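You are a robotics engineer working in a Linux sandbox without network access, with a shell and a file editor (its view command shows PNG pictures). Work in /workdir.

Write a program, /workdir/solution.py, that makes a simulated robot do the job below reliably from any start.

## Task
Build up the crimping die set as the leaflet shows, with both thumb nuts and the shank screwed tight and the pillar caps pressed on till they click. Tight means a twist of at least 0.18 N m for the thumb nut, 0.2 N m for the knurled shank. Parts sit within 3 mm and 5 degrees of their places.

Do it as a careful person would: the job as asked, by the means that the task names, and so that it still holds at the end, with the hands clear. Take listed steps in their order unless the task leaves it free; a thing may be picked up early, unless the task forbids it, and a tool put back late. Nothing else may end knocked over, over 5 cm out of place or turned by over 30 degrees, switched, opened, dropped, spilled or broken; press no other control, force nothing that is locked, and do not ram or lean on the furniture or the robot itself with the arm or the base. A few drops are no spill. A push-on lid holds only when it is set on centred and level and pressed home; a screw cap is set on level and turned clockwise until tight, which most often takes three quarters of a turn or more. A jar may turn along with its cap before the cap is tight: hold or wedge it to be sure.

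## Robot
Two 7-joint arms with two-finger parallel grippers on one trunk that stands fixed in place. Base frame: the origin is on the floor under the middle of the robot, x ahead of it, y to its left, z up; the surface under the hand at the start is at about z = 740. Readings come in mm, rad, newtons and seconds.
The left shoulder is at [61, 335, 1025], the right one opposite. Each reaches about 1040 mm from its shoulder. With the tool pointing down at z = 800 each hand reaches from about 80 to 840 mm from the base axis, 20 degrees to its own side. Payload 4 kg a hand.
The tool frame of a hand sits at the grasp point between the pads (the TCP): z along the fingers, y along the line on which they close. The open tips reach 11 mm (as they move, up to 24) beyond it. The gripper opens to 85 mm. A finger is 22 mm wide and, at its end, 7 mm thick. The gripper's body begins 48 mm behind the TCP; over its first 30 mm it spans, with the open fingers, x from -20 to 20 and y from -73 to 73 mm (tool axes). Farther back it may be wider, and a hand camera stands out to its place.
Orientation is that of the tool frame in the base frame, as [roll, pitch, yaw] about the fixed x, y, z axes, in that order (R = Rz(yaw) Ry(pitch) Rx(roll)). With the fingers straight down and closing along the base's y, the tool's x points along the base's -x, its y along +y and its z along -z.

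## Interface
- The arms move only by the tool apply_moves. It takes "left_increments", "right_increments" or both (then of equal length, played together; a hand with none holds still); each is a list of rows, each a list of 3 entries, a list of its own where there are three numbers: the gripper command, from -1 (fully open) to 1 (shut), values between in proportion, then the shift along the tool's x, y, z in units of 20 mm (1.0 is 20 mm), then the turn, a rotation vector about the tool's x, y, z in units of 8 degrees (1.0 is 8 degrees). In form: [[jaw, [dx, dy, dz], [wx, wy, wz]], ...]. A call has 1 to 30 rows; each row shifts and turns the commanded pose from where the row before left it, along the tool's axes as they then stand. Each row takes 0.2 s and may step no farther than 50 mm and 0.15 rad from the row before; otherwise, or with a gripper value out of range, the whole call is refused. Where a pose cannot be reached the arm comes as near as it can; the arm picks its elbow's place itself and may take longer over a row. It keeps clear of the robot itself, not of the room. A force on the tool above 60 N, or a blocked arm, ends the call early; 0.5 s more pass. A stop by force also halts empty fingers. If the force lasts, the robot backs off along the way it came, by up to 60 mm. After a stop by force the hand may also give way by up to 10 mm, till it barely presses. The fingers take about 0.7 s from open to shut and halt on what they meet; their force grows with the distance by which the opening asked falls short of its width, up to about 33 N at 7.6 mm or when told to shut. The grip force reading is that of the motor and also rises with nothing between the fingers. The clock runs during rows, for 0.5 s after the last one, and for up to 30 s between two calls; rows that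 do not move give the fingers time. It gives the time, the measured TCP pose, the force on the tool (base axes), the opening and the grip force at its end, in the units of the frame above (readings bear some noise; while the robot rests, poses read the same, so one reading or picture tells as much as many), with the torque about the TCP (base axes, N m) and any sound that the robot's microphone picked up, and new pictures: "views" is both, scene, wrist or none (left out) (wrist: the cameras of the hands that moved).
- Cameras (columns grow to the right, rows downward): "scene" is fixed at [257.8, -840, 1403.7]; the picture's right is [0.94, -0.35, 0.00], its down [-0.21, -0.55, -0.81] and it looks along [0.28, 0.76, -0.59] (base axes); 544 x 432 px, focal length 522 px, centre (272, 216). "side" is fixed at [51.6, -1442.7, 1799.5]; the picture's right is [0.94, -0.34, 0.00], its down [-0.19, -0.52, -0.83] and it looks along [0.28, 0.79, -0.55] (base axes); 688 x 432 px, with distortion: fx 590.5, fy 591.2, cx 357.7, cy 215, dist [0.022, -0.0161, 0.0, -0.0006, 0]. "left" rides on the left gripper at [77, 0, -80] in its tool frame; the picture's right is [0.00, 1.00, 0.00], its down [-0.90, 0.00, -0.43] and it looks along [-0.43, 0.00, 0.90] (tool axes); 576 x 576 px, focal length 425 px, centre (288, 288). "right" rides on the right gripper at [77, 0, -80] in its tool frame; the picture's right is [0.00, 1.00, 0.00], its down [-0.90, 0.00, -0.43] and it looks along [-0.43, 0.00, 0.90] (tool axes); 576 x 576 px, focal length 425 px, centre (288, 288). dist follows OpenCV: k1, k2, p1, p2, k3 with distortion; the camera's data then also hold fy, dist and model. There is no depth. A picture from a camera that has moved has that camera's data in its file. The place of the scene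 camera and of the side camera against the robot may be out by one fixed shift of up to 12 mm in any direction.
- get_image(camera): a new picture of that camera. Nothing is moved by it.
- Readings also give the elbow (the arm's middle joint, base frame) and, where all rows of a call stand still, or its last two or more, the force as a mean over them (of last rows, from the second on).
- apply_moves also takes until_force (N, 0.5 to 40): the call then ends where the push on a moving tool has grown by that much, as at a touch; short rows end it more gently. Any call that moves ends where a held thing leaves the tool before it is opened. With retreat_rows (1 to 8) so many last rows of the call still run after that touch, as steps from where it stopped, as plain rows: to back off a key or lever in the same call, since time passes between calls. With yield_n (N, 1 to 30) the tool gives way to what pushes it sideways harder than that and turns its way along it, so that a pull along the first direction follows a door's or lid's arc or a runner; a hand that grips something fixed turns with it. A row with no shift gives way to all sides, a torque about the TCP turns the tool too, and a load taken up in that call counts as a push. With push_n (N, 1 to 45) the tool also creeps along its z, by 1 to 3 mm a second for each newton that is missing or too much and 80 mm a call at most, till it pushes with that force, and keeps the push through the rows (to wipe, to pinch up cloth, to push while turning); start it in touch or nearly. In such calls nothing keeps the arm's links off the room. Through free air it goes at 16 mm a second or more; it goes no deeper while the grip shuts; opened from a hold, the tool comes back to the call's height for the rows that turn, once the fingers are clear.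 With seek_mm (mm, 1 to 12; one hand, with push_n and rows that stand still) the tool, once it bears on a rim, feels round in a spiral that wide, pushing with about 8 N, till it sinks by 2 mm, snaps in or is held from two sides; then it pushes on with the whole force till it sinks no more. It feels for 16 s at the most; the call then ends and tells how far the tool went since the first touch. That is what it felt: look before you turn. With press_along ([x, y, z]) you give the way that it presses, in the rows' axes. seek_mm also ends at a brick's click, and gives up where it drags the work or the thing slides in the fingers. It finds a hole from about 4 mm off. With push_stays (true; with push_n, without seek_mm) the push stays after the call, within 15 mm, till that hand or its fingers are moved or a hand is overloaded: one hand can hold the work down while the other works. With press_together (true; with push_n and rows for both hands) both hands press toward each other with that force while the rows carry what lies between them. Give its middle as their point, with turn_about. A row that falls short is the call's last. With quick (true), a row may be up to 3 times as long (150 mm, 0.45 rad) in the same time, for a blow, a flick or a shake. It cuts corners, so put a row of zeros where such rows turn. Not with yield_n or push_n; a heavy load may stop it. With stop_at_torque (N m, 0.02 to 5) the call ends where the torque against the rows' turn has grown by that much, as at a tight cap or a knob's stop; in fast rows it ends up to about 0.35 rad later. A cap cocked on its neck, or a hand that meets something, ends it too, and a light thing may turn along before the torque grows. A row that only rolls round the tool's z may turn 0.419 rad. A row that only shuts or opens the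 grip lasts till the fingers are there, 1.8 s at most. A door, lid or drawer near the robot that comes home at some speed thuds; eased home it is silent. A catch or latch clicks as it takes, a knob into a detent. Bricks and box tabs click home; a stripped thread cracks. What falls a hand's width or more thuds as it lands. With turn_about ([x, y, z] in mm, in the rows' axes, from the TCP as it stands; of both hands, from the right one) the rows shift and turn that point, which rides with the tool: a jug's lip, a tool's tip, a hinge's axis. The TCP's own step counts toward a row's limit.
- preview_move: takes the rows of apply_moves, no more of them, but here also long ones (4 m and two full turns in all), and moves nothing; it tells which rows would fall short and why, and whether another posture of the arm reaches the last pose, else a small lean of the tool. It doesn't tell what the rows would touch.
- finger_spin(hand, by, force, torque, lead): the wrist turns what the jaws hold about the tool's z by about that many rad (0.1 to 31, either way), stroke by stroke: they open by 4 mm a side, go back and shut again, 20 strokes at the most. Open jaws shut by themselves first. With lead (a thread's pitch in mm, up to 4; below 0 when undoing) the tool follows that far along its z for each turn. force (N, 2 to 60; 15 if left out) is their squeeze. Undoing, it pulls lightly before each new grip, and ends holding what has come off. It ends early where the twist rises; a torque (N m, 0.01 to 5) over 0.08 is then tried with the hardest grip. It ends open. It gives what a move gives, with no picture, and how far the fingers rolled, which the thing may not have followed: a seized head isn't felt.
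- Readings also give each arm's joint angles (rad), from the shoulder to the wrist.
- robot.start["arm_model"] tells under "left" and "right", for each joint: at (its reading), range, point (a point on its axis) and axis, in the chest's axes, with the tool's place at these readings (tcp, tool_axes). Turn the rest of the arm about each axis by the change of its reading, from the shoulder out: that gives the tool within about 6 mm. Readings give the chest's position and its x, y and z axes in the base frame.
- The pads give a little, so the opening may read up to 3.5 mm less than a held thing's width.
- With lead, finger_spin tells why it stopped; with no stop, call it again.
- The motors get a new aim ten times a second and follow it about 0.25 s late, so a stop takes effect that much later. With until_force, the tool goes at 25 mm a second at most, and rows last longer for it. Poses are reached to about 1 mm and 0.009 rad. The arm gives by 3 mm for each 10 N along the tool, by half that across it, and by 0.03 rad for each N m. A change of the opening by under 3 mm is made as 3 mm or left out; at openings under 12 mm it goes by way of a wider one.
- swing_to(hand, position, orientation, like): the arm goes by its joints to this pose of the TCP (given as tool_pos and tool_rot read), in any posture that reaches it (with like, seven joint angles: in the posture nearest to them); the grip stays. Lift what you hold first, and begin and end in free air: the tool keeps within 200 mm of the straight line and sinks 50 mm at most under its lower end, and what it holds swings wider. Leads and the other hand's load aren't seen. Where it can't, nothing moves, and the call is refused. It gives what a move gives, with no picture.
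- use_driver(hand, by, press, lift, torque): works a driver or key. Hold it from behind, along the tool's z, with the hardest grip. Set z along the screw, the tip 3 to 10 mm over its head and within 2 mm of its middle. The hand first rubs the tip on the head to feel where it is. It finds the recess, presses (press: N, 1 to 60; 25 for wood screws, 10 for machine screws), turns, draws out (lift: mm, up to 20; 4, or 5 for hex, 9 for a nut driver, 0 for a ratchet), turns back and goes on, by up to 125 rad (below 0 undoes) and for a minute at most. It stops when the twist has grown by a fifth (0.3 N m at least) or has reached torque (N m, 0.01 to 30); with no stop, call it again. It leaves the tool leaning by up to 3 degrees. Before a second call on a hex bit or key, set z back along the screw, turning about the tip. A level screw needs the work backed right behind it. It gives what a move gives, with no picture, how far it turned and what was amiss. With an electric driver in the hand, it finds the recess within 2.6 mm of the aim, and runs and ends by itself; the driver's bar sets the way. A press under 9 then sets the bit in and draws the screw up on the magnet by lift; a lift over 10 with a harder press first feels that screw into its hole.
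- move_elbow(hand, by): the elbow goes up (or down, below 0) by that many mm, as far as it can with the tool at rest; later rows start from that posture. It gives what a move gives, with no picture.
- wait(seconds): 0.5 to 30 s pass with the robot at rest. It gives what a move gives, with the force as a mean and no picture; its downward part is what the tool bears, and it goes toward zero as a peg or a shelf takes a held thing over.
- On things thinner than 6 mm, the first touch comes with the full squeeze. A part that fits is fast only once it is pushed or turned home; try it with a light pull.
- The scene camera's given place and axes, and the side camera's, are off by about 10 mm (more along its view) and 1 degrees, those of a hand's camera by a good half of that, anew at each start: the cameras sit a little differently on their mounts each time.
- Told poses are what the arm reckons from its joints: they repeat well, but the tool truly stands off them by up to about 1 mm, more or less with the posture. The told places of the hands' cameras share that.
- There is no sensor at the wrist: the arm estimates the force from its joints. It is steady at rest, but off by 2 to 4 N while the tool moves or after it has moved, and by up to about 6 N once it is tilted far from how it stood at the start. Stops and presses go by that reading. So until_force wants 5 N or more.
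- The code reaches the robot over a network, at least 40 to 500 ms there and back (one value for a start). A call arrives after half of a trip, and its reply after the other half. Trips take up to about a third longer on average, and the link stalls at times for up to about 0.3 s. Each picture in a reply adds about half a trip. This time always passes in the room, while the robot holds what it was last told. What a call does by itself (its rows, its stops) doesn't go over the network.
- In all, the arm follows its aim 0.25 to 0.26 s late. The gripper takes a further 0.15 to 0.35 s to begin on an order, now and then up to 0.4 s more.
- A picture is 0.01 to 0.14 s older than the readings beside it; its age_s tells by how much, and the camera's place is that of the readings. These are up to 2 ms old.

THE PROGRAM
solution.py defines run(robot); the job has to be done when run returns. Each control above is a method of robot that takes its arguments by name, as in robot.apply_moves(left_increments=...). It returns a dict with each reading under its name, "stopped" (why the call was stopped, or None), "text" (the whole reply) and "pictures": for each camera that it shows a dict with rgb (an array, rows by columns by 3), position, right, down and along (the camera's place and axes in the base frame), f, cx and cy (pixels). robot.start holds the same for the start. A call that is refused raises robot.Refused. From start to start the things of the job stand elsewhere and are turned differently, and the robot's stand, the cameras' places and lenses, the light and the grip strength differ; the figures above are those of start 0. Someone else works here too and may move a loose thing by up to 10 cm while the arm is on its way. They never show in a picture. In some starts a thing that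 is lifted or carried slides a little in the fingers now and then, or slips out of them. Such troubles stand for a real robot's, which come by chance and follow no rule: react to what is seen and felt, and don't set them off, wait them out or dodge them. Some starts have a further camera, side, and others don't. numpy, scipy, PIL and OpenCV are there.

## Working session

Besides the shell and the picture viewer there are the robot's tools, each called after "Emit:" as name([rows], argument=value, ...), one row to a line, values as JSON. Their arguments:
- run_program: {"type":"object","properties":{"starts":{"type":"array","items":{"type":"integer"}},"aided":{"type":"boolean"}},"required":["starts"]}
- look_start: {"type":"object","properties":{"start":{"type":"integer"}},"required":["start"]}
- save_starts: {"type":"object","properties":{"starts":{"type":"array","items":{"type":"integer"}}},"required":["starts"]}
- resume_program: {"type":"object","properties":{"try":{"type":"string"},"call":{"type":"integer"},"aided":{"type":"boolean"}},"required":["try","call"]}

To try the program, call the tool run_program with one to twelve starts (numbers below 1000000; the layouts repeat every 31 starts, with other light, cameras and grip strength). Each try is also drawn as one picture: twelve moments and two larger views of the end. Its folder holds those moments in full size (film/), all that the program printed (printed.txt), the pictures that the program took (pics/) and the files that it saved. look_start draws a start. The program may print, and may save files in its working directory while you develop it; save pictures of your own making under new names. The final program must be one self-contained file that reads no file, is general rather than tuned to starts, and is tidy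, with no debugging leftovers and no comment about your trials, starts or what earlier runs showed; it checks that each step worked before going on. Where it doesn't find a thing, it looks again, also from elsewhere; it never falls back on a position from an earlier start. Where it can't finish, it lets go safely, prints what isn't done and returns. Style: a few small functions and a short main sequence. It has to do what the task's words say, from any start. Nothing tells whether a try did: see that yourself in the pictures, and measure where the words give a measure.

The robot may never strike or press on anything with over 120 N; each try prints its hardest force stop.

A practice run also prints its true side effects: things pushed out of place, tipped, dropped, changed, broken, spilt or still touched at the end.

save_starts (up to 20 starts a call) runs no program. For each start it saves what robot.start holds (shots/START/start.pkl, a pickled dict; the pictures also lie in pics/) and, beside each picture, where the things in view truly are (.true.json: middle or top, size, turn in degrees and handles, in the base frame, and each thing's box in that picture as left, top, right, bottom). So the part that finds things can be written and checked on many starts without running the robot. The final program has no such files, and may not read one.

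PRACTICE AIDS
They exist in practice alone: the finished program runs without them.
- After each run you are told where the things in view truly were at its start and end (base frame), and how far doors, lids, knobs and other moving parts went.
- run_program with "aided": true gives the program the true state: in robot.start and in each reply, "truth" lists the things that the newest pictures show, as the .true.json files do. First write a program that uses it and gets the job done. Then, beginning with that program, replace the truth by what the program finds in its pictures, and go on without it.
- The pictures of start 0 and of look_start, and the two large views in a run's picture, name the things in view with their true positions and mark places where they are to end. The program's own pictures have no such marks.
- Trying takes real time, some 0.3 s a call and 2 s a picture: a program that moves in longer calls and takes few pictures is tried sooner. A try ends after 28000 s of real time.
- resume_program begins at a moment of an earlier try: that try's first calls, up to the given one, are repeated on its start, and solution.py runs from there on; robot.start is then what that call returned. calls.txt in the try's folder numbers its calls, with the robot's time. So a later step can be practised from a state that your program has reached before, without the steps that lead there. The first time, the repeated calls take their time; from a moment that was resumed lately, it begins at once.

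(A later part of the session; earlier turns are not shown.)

```bash
cd /workdir/dev; cat src/70_work.py
```

```text
# ---------------------------------------------------------------- handling

CLOSE_UP = (10, 6, 4, 2.5, 2)       # how far, in pixels, the passes of a fit look in a picture from near by
THREAD = 6 * 360                    # how far the nuts and the shank turn before they bear


def sighted(bench, arm, thing):
    """A loose thing under the hand, exactly where and which way round a new picture shows it."""
    view, others = arm.look(), bench.things()
    seen = fit(thing, [view], others, reaches=CLOSE_UP)
    if any(attitude is OVERTURNED for attitude in thing.kind.tumbles) and arm.jaws != SHUT:
        reverse = Thing(thing.kind, seen.pose @ shift(z=2 * thing.shape.middle[2]) @ OVERTURNED)
        reverse = fit(reverse, [view], others, reaches=CLOSE_UP)
        note("flip", evidence(reverse, [view], others) - evidence(seen, [view], others))
        if evidence(reverse, [view], others) > evidence(seen, [view], others) + 3:
            seen = reverse
    if likeness(seen, [view], others) < 0.3:
        raise Setback(f"the {thing.kind.name} is not where it was expected")
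    return seen


def place_seen(bench, view, goal, load=()):
    """The goal's pose by this picture of the punch plate, or of the shoe while the plate is not on."""
    base = next((thing for thing in bench.built if thing.kind is PLATE), bench.shoe)
    others = [*bench.things(but=base), *load]
    seen = fit(base, [view], others, freedom=(2, 2, 0.01, 0.01, 0.01, 1), reaches=CLOSE_UP)
    if support(seen, [view], others) < 0.4:
        raise Setback(f"the {base.kind.name} is not where it was expected")
    return seen.pose @ inv(base.pose) @ goal.pose


def check_hold(bench, move):
    """Looks at the held part, and corrects the hold if it has slid or turned between the pads."""
    view, kind, others = move.arm.look(), move.start.kind, bench.things()
    if abs(move.arm.opening - move.width) > 4:
        raise Setback(f"the {kind.name} is not in the fingers")
    pads = view.tool @ shift(z=tip_reach(move.width) - 6)
    expected = Thing(kind, view.tool @ inv(move.hold))
    level = turn("z", heading(view.tool @ turn("z", 90)) - 90)
    slid = max((fit(Thing(kind, shift(z=-drop) @ pads @ turn("y", pitch) @ inv(pads) @ expected.pose), [view], others,
                    (0.1, 0.5, 5, 0.1, 0.1, 0.1) if kind.round else (1, 0.5, 5, 0.1, 5, 0.3), level, CLOSE_UP)
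                for drop, pitch in itertools.product((0, 3, 6), (0,) if kind.round else (0, -8, 8))),
               key=lambda thing: evidence(thing, [view], others))
    note("hold", offset(moved_to(level, expected.middle), slid.pose @ inv(expected.pose) @ moved_to(level, expected.middle)), support(expected, [view], others), support(slid, [view], others), truth_of(expected, level), move.arm.opening)
    if support(slid, [view], others) > support(expected, [view], others) + 0.2 and np.abs(slid.points - expected.points).max() > 1.5:
        note("SLID")
        move.hold = inv(slid.pose) @ view.tool
    return view


def take(bench, move):
    """Grips the part; tells False instead if from near by it proves to lie the other way round."""
    arm, name = move.arm, move.part.kind.name
    arm.grip(move.width + move.spare)
    bench.travel(arm, backed(move.start.pose @ move.hold, HOVER))
    planned, move.start = move.start, sighted(bench, arm, move.start)
    if lean(inv(planned.pose) @ move.start.pose) > 90:
        return False
    arm.fly([backed(move.start.pose @ move.hold, HOVER)])
    if arm.follow(glide(arm.aim, move.start.pose @ move.hold, 5), until_force=9):
        raise Setback(f"the fingers met something on their way to the {name}")
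    arm.grip(SHUT)
    if abs(arm.opening - move.width) > 4:
        raise Setback(f"the fingers did not close on the {name}")
    move.start = sighted(bench, arm, move.start)
    move.hold = inv(move.start.pose) @ arm.pose
    return True


def let_go(move):
    move.arm.grip(max(move.width, move.arm.opening) + 8)
    move.arm.follow(glide(move.arm.aim, backed(move.arm.aim, 18), 10))


def set_down(bench, move, end):
    """Stands the held part on the table."""
    bench.travel(move.arm, shift(z=20) @ end.pose @ move.hold, move.load)
    check_hold(bench, move)
    move.arm.fly([shift(z=8) @ end.pose @ move.hold])
    move.arm.lower(10, step=1.5)


def seat(bench, move):
    """Lowers the held part into its place, feeling for the way in if it catches."""
    arm, step = move.arm, STEPS[move.part.kind]

    def height():
        return (arm.pose @ inv(move.hold))[2, 3] - move.end.pose[2, 3] - step.proud

    bench.travel(arm, shift(z=step.lead_in + 14) @ move.end.pose @ move.hold, move.load)
    for _ in range(3):
        for clearance in (5, 3):
            view = check_hold(bench, move)
            place = place_seen(bench, view, move.end, [Thing(step.kind, view.tool @ inv(move.hold))])
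            above = shift(z=step.lead_in + clearance) @ place @ move.hold
            arm.fly([above])
        for force in (7, 10):
            if height() > 2:
                arm.lower(height() + force / 2, force)
                note("lowered", height(), offset(place, arm.pose @ inv(move.hold)), arm.reading("force"))
        check_hold(bench, move)
        if height() > 2:
            arm.push_down(9, seek_mm=4)
            note("sought", height(), offset(place, arm.pose @ inv(move.hold)), arm.reply["stopped"])
            check_hold(bench, move)
        if abs(height()) < 2.5:
            return
        arm.follow(glide(arm.aim, shift(z=6) @ above, 10))
    raise Setback(f"the {step.kind.name} would not go into its place")


def carry(bench, move):
    """Makes the move; tells whether the part is then on the die set. One that will not go on is put back."""
    bench.loose.remove(move.part)
    try:
        if not take(bench, move):
            bench.loose.append(move.start)
            return False
        try:
            seat(bench, move) if move.fits else set_down(bench, move, move.end)
        except Setback:
            if move.arm.opening > move.width - 5:
                set_down(bench, move, move.start)
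            raise
    finally:
        if move.arm.jaws == SHUT:
            let_go(move)
    if lean(move.end.pose) > 3:
        bench.take_stock(bench.close_looks(move.end.middle))
    elif not move.fits:
        move.arm.fly([shift(z=22) @ move.arm.aim])
        bench.loose.append(sighted(bench, move.arm, move.end))
    return move.fits


def runs_of(angles):
    """The angles, five degrees apart, in unbroken runs."""
    return np.split(angles, np.flatnonzero(np.diff(angles) > 5) + 1)


def plan_strokes(bench, goal):
    """The arm, the hold and the run of angles that give long strokes with little slant."""
    options = []
    for arm, tilt in itertools.product(bench.arms, (0, 8, -8, 16, -16)):
        hold = deepest_hold(goal.kind, DOWN @ turn("y", tilt), [(goal.pose, 0)])
        opening = width_between_pads(goal.kind, hold) + 8
        free = [angle for angle in range(0, 360, 5)
                if arm.reaches(bench.raised(tool := goal.pose @ turn("z", angle) @ hold))
                and all(hand(tool, opening).gap(other) > 2.5 for other in bench.things())]
        run = max(runs_of(np.array(free + [angle + 360 for angle in free])), key=len)[:37]
        options.append((min(len(run), 20) - abs(tilt) / 2 - norm(arm.stretch(goal.pose @ hold)) / 100, arm, hold, run))
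    for _, arm, hold, run in sorted(options, key=lambda option: -option[0]):
        poses = [goal.pose @ turn("z", angle) @ hold for angle in run]
        if len(run) > 8 and arm.can_follow(bench.route(arm, arm.aim, poses[0]) + [poses]):
            return arm, hold, run
    raise Setback(f"there is no room to turn the {goal.kind.name}")


def twists_along(arm, poses):
    """Halts at each of the poses in turn, and gives the twists about the vertical that the hand reads there."""
    twists = []
    for pose in poses:
        arm.follow([pose])
        twists.append(arm.reading("torque")[2])
    return np.array(twists)


def stroke(arm, poses, kind, width, gauged):
    """Goes back along the poses with open jaws, and forth with the part gripped. A gauged
    stroke gives the highest twist that it kept up over four poses running."""
    idle = twists_along(arm, poses[::-4]) if gauged else arm.follow(poses[::-3])
    arm.follow(poses[:1])
    arm.grip(SHUT)
    if abs(arm.opening - width) > 4:
        raise Setback(f"the fingers did not close on the {kind.name}")
    twists = twists_along(arm, poses) if gauged else arm.follow([*poses[3:-1:3], poses[-1]])
    arm.grip(width + 7)
    if gauged: note("stroke", idle.mean(), (100 * (twists - idle.mean())).round().astype(int).tolist(), np.convolve(twists - idle.mean(), np.ones(4) / 4).max())
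    return np.convolve(twists - idle.mean(), np.ones(4) / 4).max() if gauged else 0


def screw_down(bench, goal):
    """Turns the part clockwise, stroke by stroke, down its thread and on until it is tight."""
    step, (arm, hold, run) = STEPS[goal.kind], plan_strokes(bench, goal)
    width, sweep = width_between_pads(goal.kind, hold), run[-1] - run[0]
    arm.grip(width + 7)
    bench.travel(arm, shift(z=35) @ goal.pose @ turn("z", run.mean()) @ hold)
    place = place_seen(bench, arm.look(), goal, [goal])

    def tool(angle, turned):
        return place @ shift(z=step.proud * max(0, 1 - turned / THREAD)) @ turn("z", angle) @ hold

    arm.fly([shift(z=25) @ tool(run[0], 0)])
    if arm.lower(25, force=9, step=5):
        raise Setback(f"the fingers met something on their way to the {goal.kind.name}")
    for turned in range(0, THREAD + 3 * 360, sweep):
        poses = [tool(run[-1] - angle, turned + angle) for angle in np.arange(0, sweep + 1, 2.5)]
        if stroke(arm, poses, goal.kind, width, gauged=turned > THREAD + 150) > step.torque:
            return arm
    raise Setback(f"the {goal.kind.name} would not come tight")


def press_on(bench, goal):
    """Presses a cap with the shut finger tips, harder and harder, until it clicks."""
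    def clicked():
        return any(sound in arm.sounds for arm in bench.arms for sound in ("snap", "click"))

    options = []
    for arm, tilt in itertools.product(bench.arms, (0, 10, -10, 20, -20)):
        hold = shift(z=2 * goal.shape.middle[2]) @ DOWN @ turn("y", tilt) @ shift(11 * np.sign(tilt), 0, -tip_reach(SHUT))
        cost, twin = easiest(bench, arm, goal.twins(), hold, SHUT, bench.things())
        options.append((cost + abs(tilt), arm, twin, hold))
    cost, arm, twin, hold = min(options, key=lambda option: option[0])
    if cost == np.inf:
        raise Setback(f"there is no room to press the {goal.kind.name}")
    bench.travel(arm, shift(z=20) @ twin.pose @ hold)
    place = place_seen(bench, arm.look(), twin, [goal])
    arm.grip(SHUT)
    arm.fly([shift(z=5) @ place @ hold])
    for force in (20, 30, 40):
        if not clicked():
            arm.lower(8 + force, force)
            note("press", force, offset(place @ hold, arm.pose), arm.reply["stopped"], arm.sounds)
    if not clicked():
        arm.push_down(45)
    arm.follow([shift(z=20) @ arm.aim])
    if not clicked():
        raise Setback(f"the {goal.kind.name} did not click")
    arm.grip(35)
    return arm


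def confirm(bench, arm, goal):
    """Checks in a picture that the part sits in its place."""
    arm.fly([shift(z=15) @ arm.aim])
    view = arm.look()
    place = place_seen(bench, view, goal, [goal])
    seen = fit(Thing(goal.kind, place), [view], bench.things(), (0.5, 0.5, 3, 0.5, 0.5, 3), reaches=CLOSE_UP)
    miss = offset(place, seen.pose)
    note("confirm", miss, support(seen, [view], bench.things()))
    if support(seen, [view], bench.things()) < 0.35 or norm(miss[:3]) > 3 or norm(miss[3:]) > 5:
        raise Setback(f"the {goal.kind.name} does not sit in its place")


def fetch(bench, goal):
    """Brings a loose part to its place, by way of the table where one move will not do. Gives
    the arm that is then above it, or None if the part was there already."""
    for part in bench.loose:
        miss = part.middle - goal.middle
        if part.kind is goal.kind and norm(miss[:2]) < 2 and miss[2] < STEPS[goal.kind].proud + 2 and lean(part.pose) < 4:
            return bench.loose.remove(part)
    for _ in range(8):
        for arm in bench.arms:
            bench.withdraw(arm)
            arm.sounds = ""
        move = next_move(bench, goal)
        if carry(bench, move):
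            return move.arm
    raise Setback(f"the {goal.kind.name} could not be brought within reach of its place")


def install(bench, goal):
    """Fits, fastens and checks one part. After a setback it looks round and goes on from what it
    finds, until the same thing has gone wrong four times."""
    setbacks = []
    while goal not in bench.built:
        try:
            arm = fetch(bench, goal)
            if STEPS[goal.kind].torque:
                arm = screw_down(bench, goal)
            elif goal.kind is CAP:
                arm = press_on(bench, goal)
            if arm:
                confirm(bench, arm, goal)
            bench.built.append(goal)
        except Setback as setback:
            setbacks.append(str(setback))
            if setbacks.count(str(setback)) == 4:
                raise
            print(f"{setback}; looking again")
            bench.survey(goal)


def run(robot):
    arms, bench = [Arm(robot, "right"), Arm(robot, "left")], None
    try:
        for arm in arms:
            arm.park()
        bench = Bench(arms)
        bench.survey()
        for goal in goals(bench):
            install(bench, goal)
        print("The die set is built.")
    except (Setback, robot.Refused) as setback:
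        to_do = [step.kind.name for step in LEAFLET for _ in step.places][len(bench.built) if bench else 0:]
        print(f"Stopped: {setback}. Not done: {', '.join(to_do)}.")
    for arm in arms if bench else ():
        bench.withdraw(arm)
```

```bash
cd /workdir/dev; cat src/00_head.py src/10_shapes.py src/20_vision.py
```

```text
"""Build up the crimping die set as its leaflet shows.

The hand cameras are calibrated on the die shoe, and things are located by fitting
the edges of their known shapes to the pictures. Lengths are in mm, angles in degrees,
and a pose is a 4 x 4 matrix in the base frame unless its name says otherwise.
"""
import itertools
from dataclasses import dataclass, field
from functools import cached_property, lru_cache
from heapq import nlargest
from operator import itemgetter

import cv2
import numpy as np
from numpy.linalg import inv, norm
from scipy.optimize import least_squares
from scipy.spatial.transform import Rotation


# ---------------------------------------------------------------- poses

def frame(position, rotation):
    pose = np.eye(4)
    pose[:3, :3], pose[:3, 3] = rotation.as_matrix(), position
    return pose


def shift(x=0.0, y=0.0, z=0.0):
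    pose = np.eye(4)
    pose[:3, 3] = x, y, z
    return pose


def turn(axis, degrees):
    i, j = {"x": (1, 2), "y": (2, 0), "z": (0, 1)}[axis]
    pose = np.eye(4)
    pose[i, i] = pose[j, j] = np.cos(np.radians(degrees))
    pose[j, i] = np.sin(np.radians(degrees))
    pose[i, j] = -pose[j, i]
    return pose


def nudge(step):
    """The pose for a shift and a rotation vector, six numbers in all."""
    return frame(step[:3], Rotation.from_rotvec(step[3:], degrees=True))


def offset(start, end):
    """The nudge, in the axes of start, that leads from start to end."""
    change = inv(start) @ end
    return np.r_[change[:3, 3], Rotation.from_matrix(change[:3, :3]).as_rotvec(degrees=True)]


def placed(pose, points):
    return points @ pose[:3, :3].T + pose[:3, 3]


def moved_to(pose, position):
    return shift(*(position - pose[:3, 3])) @ pose


def unit(vectors):
    return vectors / (norm(vectors, axis=-1, keepdims=True) + 1e-12)


def heading(pose):
    return np.degrees(np.arctan2(pose[1, 0], pose[0, 0]))


def lean(pose):
    """The angle between a pose's z axis and the vertical."""
    return np.degrees(np.arccos(np.clip(pose[2, 2], -1, 1)))


# ---------------------------------------------------------------- shapes

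def line(start, end):
    """Points along an edge, each followed by the edge's direction."""
    start, span = np.array(start, float), np.subtract(end, start)
    count = int(np.clip(norm(span) / 1.5, 2, 60))
    steps = (np.arange(count)[:, None] + 0.5) / count
    return np.c_[start + steps * span, np.tile(unit(span), (count, 1))]


def circle(x, y, radius, z):
    angle = np.linspace(0, 2 * np.pi, max(20, int(4 * radius)), endpoint=False)
    cos, sin = np.cos(angle), np.sin(angle)
    return np.c_[x + radius * cos, y + radius * sin, z + 0 * cos, -sin, cos, 0 * cos]


def corners(x, y, length, width):
    return [(x + a * length / 2, y + b * width / 2) for a, b in ((-1, -1), (1, -1), (1, 1), (-1, 1))]


def rectangle(x, y, length, width, z):
    ends = corners(x, y, length, width)
    return np.vstack([line((*ends[i - 1], z), (*ends[i], z)) for i in range(4)])


def pair(x, *rest):
    return [(-x, *rest), (x, *rest)]


class Shape:
    """A body of boxes (x, y, length, width, bottom, top) and upright rods (x, y, radius, bottom,
    top, bevel), with the rims of holes (x, y, radius, z) and pockets (x, y, length, width, z)."""

    def __init__(self, boxes=(), rods=(), holes=(), pockets=()):
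        self.rods = rods
        self.boxes = [(np.array([x, y, (low + high) / 2]), np.array([length, width, high - low]) / 2)
                      for x, y, length, width, low, high in boxes]
        solids = [np.vstack([rectangle(*plan, low), rectangle(*plan, high)]
                            + [line((*c, low), (*c, high)) for c in corners(*plan)])
                  for *plan, low, high in boxes]
        solids += [np.vstack([circle(x, y, radius, low), circle(x, y, radius - bevel, high)])
                   for x, y, radius, low, high, bevel in rods]
        self.rims = np.vstack(solids + [circle(*h) for h in holes] + [rectangle(*p) for p in pockets])
        self.solids = [solid[:, :3] for solid in solids]
        self.points = np.vstack(self.solids)[::2]
        self.middle = (self.points.min(0) + self.points.max(0)) / 2
        self.radius = norm(self.points - self.middle, axis=1).max()

    def edges(self, eye):
        """The points and directions of the edges and outlines that show from eye."""
        rows = [self.rims]
        for x, y, radius, low, high, bevel in self.rods:
            towards = np.arctan2(eye[1] - y, eye[0] - x)
            spread = np.arccos(radius / max(radius, np.hypot(eye[0] - x, eye[1] - y)))
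            for angle in (towards - spread, towards + spread):
                side = x + radius * np.cos(angle), y + radius * np.sin(angle)
                rows.append(line((*side, low), (*side, high - 1.5 * bevel)))
        rows = np.vstack(rows)
        rows = rows[~self.hides(rows[:, :3], eye, -0.15)]
        return rows[:, :3], rows[:, 3:]

    def hides(self, points, eye, margin):
        """Which points the body, grown by margin, hides from eye."""
        ray = eye - points + 1e-7
        spans = []
        for middle, half in self.boxes:
            a, b = (middle - half - margin - points) / ray, (middle + half + margin - points) / ray
            spans.append((np.minimum(a, b).max(1), np.maximum(a, b).min(1)))
        for x, y, radius, low, high, _ in self.rods:
            away, run = points[:, :2] - (x, y), (ray[:, :2] ** 2).sum(1)
            nearest = -(away * ray[:, :2]).sum(1) / run
            half = np.sqrt(np.maximum(nearest ** 2 - ((away ** 2).sum(1) - (radius + margin) ** 2) / run, 0))
            a, b = (low - margin - points[:, 2]) / ray[:, 2], (high + margin - points[:, 2]) / ray[:, 2]
            spans.append((np.maximum(nearest - half, np.minimum(a, b)), np.minimum(nearest + half, np.maximum(a, b))))
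        return np.any([np.maximum(enter, 0) < np.minimum(leave, 1) for enter, leave in spans], axis=0)

    def distance(self, points):
        """How near the nearest of the points comes to the body; below 0 inside."""
        points = np.ascontiguousarray(points.T)
        outside = [np.abs(points - middle[:, None]) - half[:, None] for middle, half in self.boxes]
        outside += [np.array([np.hypot(points[0] - x, points[1] - y) - radius, np.maximum(low - points[2], points[2] - high)])
                    for x, y, radius, low, high, _ in self.rods]
        deepest = min(o.max(0).min() for o in outside)
        return deepest if deepest < 0 else min((np.maximum(o, 0) ** 2).sum(0).min() for o in outside) ** 0.5


def tip_reach(opening):
    """How far the finger tips stand beyond the TCP; they swing on links 57.5 mm long."""
    return np.sqrt(57.5 ** 2 - (opening / 2 - 5.7) ** 2) - 33.2


@lru_cache(maxsize=None)
def hand_shape(opening, whole=True):
    """The fingers in the tool frame, and with whole also the body, the camera and the wrist."""
    tip, half = tip_reach(opening), opening / 2
    links = [(22, half, half + 7.5, tip - 38, tip), (16, half + 7, half + 14, tip - 38, tip - 5),
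             (28, half + 1, half + 35, tip - 58, tip - 37), (39, half - 2, half / 2 + 54, tip - 76, tip - 56)]
    boxes = [(0, side * (inner + outer) / 2, across, outer - inner, back, front)
             for across, inner, outer, back, front in links for side in (-1, 1)]
    if whole:
        boxes += [(0, 0, 40, 146, -95, -48), (82, 0, 42, 34, -118, -75), (-49, 0, 24, 44, -125, -78),
                  (60, 0, 56, 108, -168, -138), (0, 0, 84, 84, -330, -92)]
    return Shape(boxes)


# ---------------------------------------------------------------- the things of the job

UPRIGHT, LYING, OVERTURNED = np.eye(4), turn("y", 90), turn("y", 180)


@dataclass(eq=False)
class Kind:
    name: str
    shape: Shape                # standing on z = 0, the right way up
    paint: str
    count: int = 1
    round: bool = False
    tumbles: tuple = ()         # the other ways in which it can come to rest


SHOE = Kind("die shoe", Shape(
    [(0, 0, 189.5, 99.7, 0, 19.8)] + pair(105.8, 0, 22, 23.5, 0, 7),
    pair(70, 18, 6, 19.8, 95, 2) + pair(40, -32, 2.9, 19.8, 42, 1),
    pockets=pair(22, 17.9, 21.4, 31.5, 19.8)), "grey")
BOARD = Kind("leaflet", Shape([(149, 0, 298, 420, -3, 0)]), "grey")
FOOT = Kind("foot of the leaflet", Shape([(97, 0, 194, 420, 0, 2)]), "grey")
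STAND = Kind("wooden stand", Shape([(0, 0, 89.6, 35.8, 0, 30)], holes=pair(24, 0, 4.8, 30)), "yellow")
ANVIL = Kind("grooved anvil", Shape([(0, 0, 19.6, 29.5, 0, 18)] + pair(6.8, 0, 3.8, 27.7, 18, 22.5)), "grey", 2,
             tumbles=(LYING, LYING @ turn("z", 90), OVERTURNED))
GUIDE = Kind("brass strip guide", Shape([(0, 0, 109.7, 19.8, 0, 9.9)], holes=pair(40, 0, 3.6, 9.9) + pair(40, 0, 3.6, 0)),
             "yellow", tumbles=(turn("x", 90),))
NUT = Kind("thumb nut", Shape(rods=[(0, 0, 12.6, 5, 15, 0.2), (0, 0, 7.4, 0, 5, 0)], holes=[(0, 0, 3.7, 15), (0, 0, 3.7, 0)]),
           "grey", 2, True, (LYING, OVERTURNED))
SPRING = Kind("blue die spring", Shape(rods=[(0, 0, 12.25, 0, 45, 0)], holes=[(0, 0, 6.8, 45), (0, 0, 6.8, 0)]),
              "blue", 2, True, (LYING,))
PLATE = Kind("punch plate", Shape(
    [(0, 0, 175.8, 44, 0, 14)], [(0, 0, 3.9, 14, 46, 0.7)] + pair(42, 0, 2.8, 14, 32, 0.7),
    [hole for z in (0, 14) for hole in pair(70, 0, 6.3, z) + pair(22, 0, 4.3, z)]), "grey", tumbles=(turn("x", 90), turn("x", 119.5)))
PUNCH = Kind("curling punch", Shape(rods=[(0, 0, 7.4, 36, 46, 0.4), (0, 0, 3.9, 0, 36, 0)]), "grey", 2, True,
             (turn("y", 84.5),))
BACKING = Kind("backing plate", Shape(
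    [(0, 0, 99.8, 29.6, 0, 9.8)], holes=[hole for z in (0, 9.8) for hole in pair(42, 0, 3.6, z) + [(0, 0, 4.9, z)]]), "grey",
    tumbles=(turn("x", 90),))
SHANK = Kind("knurled shank", Shape(rods=[(0, 0, 13.1, 0, 31.9, 0.6)], holes=[(0, 0, 4.6, 0)]), "grey", 1, True, (LYING, OVERTURNED))
CAP = Kind("red pillar cap", Shape(rods=[(0, 0, 10.9, 1.1, 17.7, 0.4), (0, 0, 9.8, 0, 1.1, 0)], holes=[(0, 0, 6.5, 0)]), "red", 2, True, (LYING, OVERTURNED))
PARTS = (ANVIL, GUIDE, NUT, SPRING, PLATE, PUNCH, BACKING, SHANK, CAP)
BARS = (GUIDE, PLATE, BACKING)


@dataclass(eq=False)
class Thing:
    kind: Kind
    pose: np.ndarray

    @property
    def shape(self):
        return self.kind.shape

    @cached_property
    def middle(self):
        return placed(self.pose, self.shape.middle)

    @cached_property
    def points(self):
        return placed(self.pose, self.shape.points)

    @property
    def bottom(self):
        return self.points[:, 2].min()

    def distance(self, points):
        return self.shape.distance(placed(inv(self.pose), points))

    def gap(self, other, enough=20):
        """The room between two things, or enough if there is more."""
        room = enough
        for one, two in ((self, other), (other, self)):
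            near = ((two.points - one.middle) ** 2) @ np.ones(3) < (one.shape.radius + enough) ** 2
            if near.any():
                room = min(room, one.distance(two.points[near]))
        return room

    def hides(self, points, eye, margin):
        back = inv(self.pose)
        return self.shape.hides(placed(back, points), placed(back, eye), margin)

    def twins(self):
        """The thing in each of the poses in which it looks the same."""
        return [Thing(self.kind, self.pose @ turn("z", a)) for a in range(0, 360, 15 if self.kind.round else 180)]


def hand(tool, opening, whole=True):
    return Thing(Kind("hand", hand_shape(round(opening), whole), "grey"), tool)


def resting(kind, attitude, x, y, floor):
    """A thing turned to attitude, with its middle over (x, y) and its lowest point at floor."""
    middle = placed(attitude, kind.shape.middle)
    lowest = placed(attitude, kind.shape.points)[:, 2].min()
    return Thing(kind, shift(x - middle[0], y - middle[1], floor - lowest) @ attitude)


# ---------------------------------------------------------------- seeing

ON_TABLE = np.array([30, 30, 0.01, 0.01, 0.01, 20])     # how freely a fit may shift and turn a thing


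class View:
    """A picture from a hand camera, and where the hand was."""

    def __init__(self, arm, picture):
        axes = np.c_[picture["right"], picture["down"], picture["along"]]
        self.told = frame(picture["position"], Rotation.from_matrix(axes))
        self.arm, self.tool, self.rgb = arm, arm.pose, picture["rgb"]
        self.fingers = hand(arm.pose, arm.opening, whole=False)
        self.focal, self.centre = picture["f"], np.array([picture["cx"], picture["cy"]]) - 0.5

    @property
    def camera(self):
        return self.told @ self.arm.mount_error

    @property
    def eye(self):
        return self.camera[:3, 3]

    @cached_property
    def image(self):
        """The picture, smoothed, and balanced so that the green mat has its usual colour."""
        image = cv2.GaussianBlur(self.rgb.astype(np.float32), (0, 0), 0.8)
        some = image[::4, ::4].reshape(-1, 3)
        mat = some[(some[:, 1] > 2 * some[:, 0]) & (some[:, 1] > 1.1 * some[:, 2])]
        return image * np.float32(115 / np.median(mat[:, 1]) if len(mat) else 1)

    @cached_property
    def paints(self):
        red, green, blue = np.moveaxis(self.image + 4, 2, 0)
        masks = {"mat": (green > 1.65 * red) & (green > blue), "red": red > 1.8 * green,
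                 "blue": (blue > 1.2 * green) & (blue > 1.5 * red)}
        masks["yellow"] = (red > 1.4 * blue) & ~masks["red"] & ~masks["mat"]
        masks["grey"] = ~np.any(list(masks.values()), axis=0)
        return masks

    @cached_property
    def edge_maps(self):
        """For eight directions, how near each pixel is to an edge across that direction."""
        dx, dy = (cv2.Sobel(self.image, -1, i, 1 - i, scale=1 / 8) for i in (1, 0))
        slopes = np.array([norm(dx * float(np.cos(a)) + dy * float(np.sin(a)), axis=2)
                           for a in np.arange(8) * np.pi / 8])
        steepest = slopes.max(0) + 1e-3
        maps = (slopes / steepest) ** 6 * np.clip((steepest - 3) / 12, 0, 1)
        return np.array([cv2.GaussianBlur(m, (0, 0), 1.2) for m in maps], np.float16)

    def project(self, points):
        local = placed(inv(self.camera), points)
        return self.centre + self.focal * local[..., :2] / np.maximum(local[..., 2:], 1)

    def point_at(self, pixel, height):
        ray = self.camera[:3, :3] @ np.r_[(pixel - self.centre) / self.focal, 1]
        return self.eye + ray * (height - self.eye[2]) / min(ray[2], -1e-3)

    def shows(self, points, others=()):
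        """Which points lie in the picture, hidden neither by the fingers nor by the others."""
        seen = (np.abs(self.project(points) - self.centre) < self.centre - 4).all(1)
        if seen.any():
            eye, middle = self.eye, points.mean(0)
            spread, ray = norm(points - middle, axis=1).max(), unit(middle - eye)
            seen &= ~self.fingers.hides(points, eye, 0.8)
            for other in others:
                if norm(np.cross(other.middle - eye, ray)) < other.shape.radius + spread:
                    seen &= ~other.hides(points, eye, -0.4)
        return seen

    def edges(self, thing, others=()):
        """A thing's visible edge points, their pixels, and the edges' normals in the picture."""
        points, along = thing.shape.edges(placed(inv(thing.pose), self.eye))
        points, ahead = placed(thing.pose, points), placed(thing.pose, points + 0.1 * along)
        seen = self.shows(points, others)
        pixels = self.project(points[seen])
        return points[seen], pixels, unit(self.project(ahead[seen]) - pixels)[:, ::-1] * (-1, 1)

    def cover(self, things, grow=0):
        """The pixels that the things cover, and those within grow pixels of them."""
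        mask = np.zeros(self.rgb.shape[:2], np.uint8)
        for thing in things:
            for solid in thing.shape.solids:
                pixels = np.clip(self.project(placed(thing.pose, solid)), -5000, 5000)
                cv2.fillConvexPoly(mask, cv2.convexHull(np.round(pixels).astype(np.int32)), 1)
        return cv2.dilate(mask, np.ones((2 * grow + 1,) * 2, np.uint8)) > 0

    def nearest_edges(self, pixels, normals, reach):
        """How far along each normal the picture has an edge, and how clear (0 to 1) it is."""
        steps = np.arange(-reach - 1, reach + 1.1, 0.5)
        grid = pixels[:, None] + steps[:, None] * normals[:, None]
        beside = normals[:, None, ::-1] * (-1, 1)
        profile = np.mean([cv2.remap(self.image, np.float32(grid + k * beside), None, cv2.INTER_CUBIC,
                                     borderMode=cv2.BORDER_REPLICATE) for k in (-1, 0, 1)], axis=0)
        slope = norm(profile[:, 2:] - profile[:, :-2], axis=2)
        before, here, after, steps = slope[:, :-2], slope[:, 1:-1], slope[:, 2:], steps[2:-2]
        merit = ((here > before) & (here >= after)) * np.sqrt(here) * np.exp(-(steps / reach) ** 2)
        best = np.arange(len(pixels)), merit.argmax(1)
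        bend = np.minimum(before[best] - 2 * here[best] + after[best], -1e-6)
        fine = np.clip(0.25 * (before[best] - after[best]) / bend, -0.5, 0.5)
        return steps[best[1]] + fine, np.clip((here[best] - 2.5) / 10, 0, 1) * (merit[best] > 0)


def edge_misses(thing, view, others, reach):
    """For each visible edge point: the point, how its pixel moves across the edge as the point
    moves, by how many pixels it misses the picture's edge, and how clear that edge is."""
    points, pixels, normals = view.edges(thing, others)
    if not len(points):
        return np.zeros((0, 8))
    local = placed(inv(view.camera), points)
    slopes = np.c_[normals, -(normals * local[:, :2]).sum(1) / local[:, 2]] * view.focal / local[:, 2:]
    return np.column_stack([points, slopes @ view.camera[:3, :3].T, *view.nearest_edges(pixels, normals, reach)])


def levers(misses, pivot):
    """How the edge points' pixels answer to a nudge about pivot."""
    slopes = misses[:, 3:6] @ pivot[:3, :3]
    return np.c_[slopes, np.radians(np.cross(placed(inv(pivot), misses[:, :3]), slopes))]


def robust_step(lever, misses, reach, so_far, freedom):
    """The least-squares step that brings the edges home, paying little heed to stray ones."""
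    step, stiffness = np.zeros(len(freedom)), 4 / np.square(freedom)
    for scale in reach * np.array([1, 0.6, 0.4, 0.3, 0.3]):
        weight = misses[:, 7] ** 2 / (1 + ((misses[:, 6] - lever @ step) / scale) ** 2) ** 2
        step = np.linalg.solve(lever.T @ (lever * weight[:, None]) + np.diag(stiffness),
                               lever.T @ (weight * misses[:, 6]) - stiffness * so_far)
    return step


def fit(thing, views, others=(), freedom=ON_TABLE, axes=UPRIGHT, reaches=(6, 4, 2.5, 2)):
    """The thing, shifted and turned along axes until its edges lie on those of the pictures."""
    so_far = np.zeros(6)
    for reach in reaches:
        pivot = moved_to(axes, thing.middle)
        misses = np.vstack([edge_misses(thing, view, others, reach) for view in views])
        step = robust_step(levers(misses, pivot), misses, reach, so_far, freedom)
        so_far += step
        thing = Thing(thing.kind, pivot @ nudge(step) @ inv(pivot) @ thing.pose)
    return thing


def edge_matches(thing, views, others):
    """How well (0 to 1) the pictures bear out each visible edge point."""
    matches = []
    for view in views:
        slack = max(0.9, 0.45 * view.focal / norm(thing.middle - view.eye))
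        misses = edge_misses(thing, view, others, 2 * slack)
        matches.extend(np.sqrt(misses[:, 7]) * np.exp(-0.5 * (misses[:, 6] / slack) ** 2))
    return np.array(matches)


def support(thing, views, others=()):
    """The share of a thing's visible edges that the pictures bear out."""
    matches = edge_matches(thing, views, others)
    return matches.sum() / max(len(matches), 40)


def evidence(thing, views, others=()):
    """The edge points that the pictures bear out, less those that they do not."""
    return (edge_matches(thing, views, others) - 0.45).sum()


def likeness(thing, views, others=()):
    """How well (0 to 1) a thing's edges, colour and surroundings agree with the pictures."""
    counts = np.zeros(5)
    for view in views:
        free = ~view.cover([view.fingers, *others], 2)
        painted = view.paints[thing.kind.paint]
        whole = view.cover([thing])
        inside, around = whole & free, view.cover([thing], 5) & ~view.cover([thing], 2) & free
        counts += [np.count_nonzero(m) for m in (inside & painted, inside, around & painted, around, whole & ~free)]
    filled, spilt = (counts[0] + 0.3 * counts[4]) / (counts[1] + counts[4] + 1), counts[2] / (counts[3] + 50)
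    return support(thing, views, others) * min(1, filled / 0.3) * (1 - spilt)


def patches(view, known, floor):
    """The paint and the pixels of each patch on the mat that no known thing accounts for."""
    free = ~view.cover([view.fingers], 12) & ~view.cover(known, 3)
    for paint in ("red", "blue", "yellow", "grey"):
        mask = cv2.morphologyEx(np.uint8(view.paints[paint] & free), cv2.MORPH_OPEN, np.ones((3, 3), np.uint8))
        count, labels, stats, middles = cv2.connectedComponentsWithStats(mask)
        for i in range(1, count):
            spot = view.point_at(middles[i], floor + 15)
            area = stats[i, cv2.CC_STAT_AREA] * (norm(spot - view.eye) / view.focal) ** 2
            if area > 40 and 230 < spot[0] < 1020 and abs(spot[1]) < 750:
                yield paint, np.argwhere(labels == i)[:, ::-1], area


def compass(normals):
    """Which of the eight edge maps each normal belongs to."""
    return np.round(np.arctan2(normals[:, 1], normals[:, 0]) * 8 / np.pi).astype(int) % 8


def best_overlay(kind, attitude, view, pixels, floor, yaws=None):
    """The resting thing whose edges best overlay the picture's, with its middle near the pixels."""
    low, high = pixels.min(0), pixels.max(0)
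    height = resting(kind, attitude, 0, 0, floor).middle[2]
    middle = (low + high) / 2
    spot = view.point_at(middle, height)
    size = kind.shape.radius * view.focal / norm(spot - view.eye)
    span = np.clip((high - low) / 2 - 0.25 * size, 0, 90) + min(0.6 * size, 20)
    shifts = np.stack(np.meshgrid(*(np.arange(-int(s), s, 2) for s in span)), -1).reshape(-1, 2).astype(int)
    plain = kind.round and abs(attitude[2, 2]) > 0.99
    best = -1, 0, middle
    for yaw in yaws or range(0, 360, 360 if plain else int(np.clip(300 / kind.shape.radius, 3, 12))):
        _, at, normals = view.edges(resting(kind, turn("z", yaw) @ attitude, *spot[:2], floor))
        if len(at) < 30:
            continue
        some = slice(None, None, len(at) // 100 + 1)
        at = np.clip(np.round(at[some]).astype(int) + shifts[:, None], 0, np.array(view.rgb.shape[1::-1]) - 1)
        scores = view.edge_maps[compass(normals[some]), at[..., 1], at[..., 0]].mean(1, dtype=np.float32)
        if scores.max() > best[0]:
            best = scores.max(), yaw, middle + shifts[scores.argmax()]
    return resting(kind, turn("z", best[1]) @ attitude, *view.point_at(best[2], height)[:2], floor)
```

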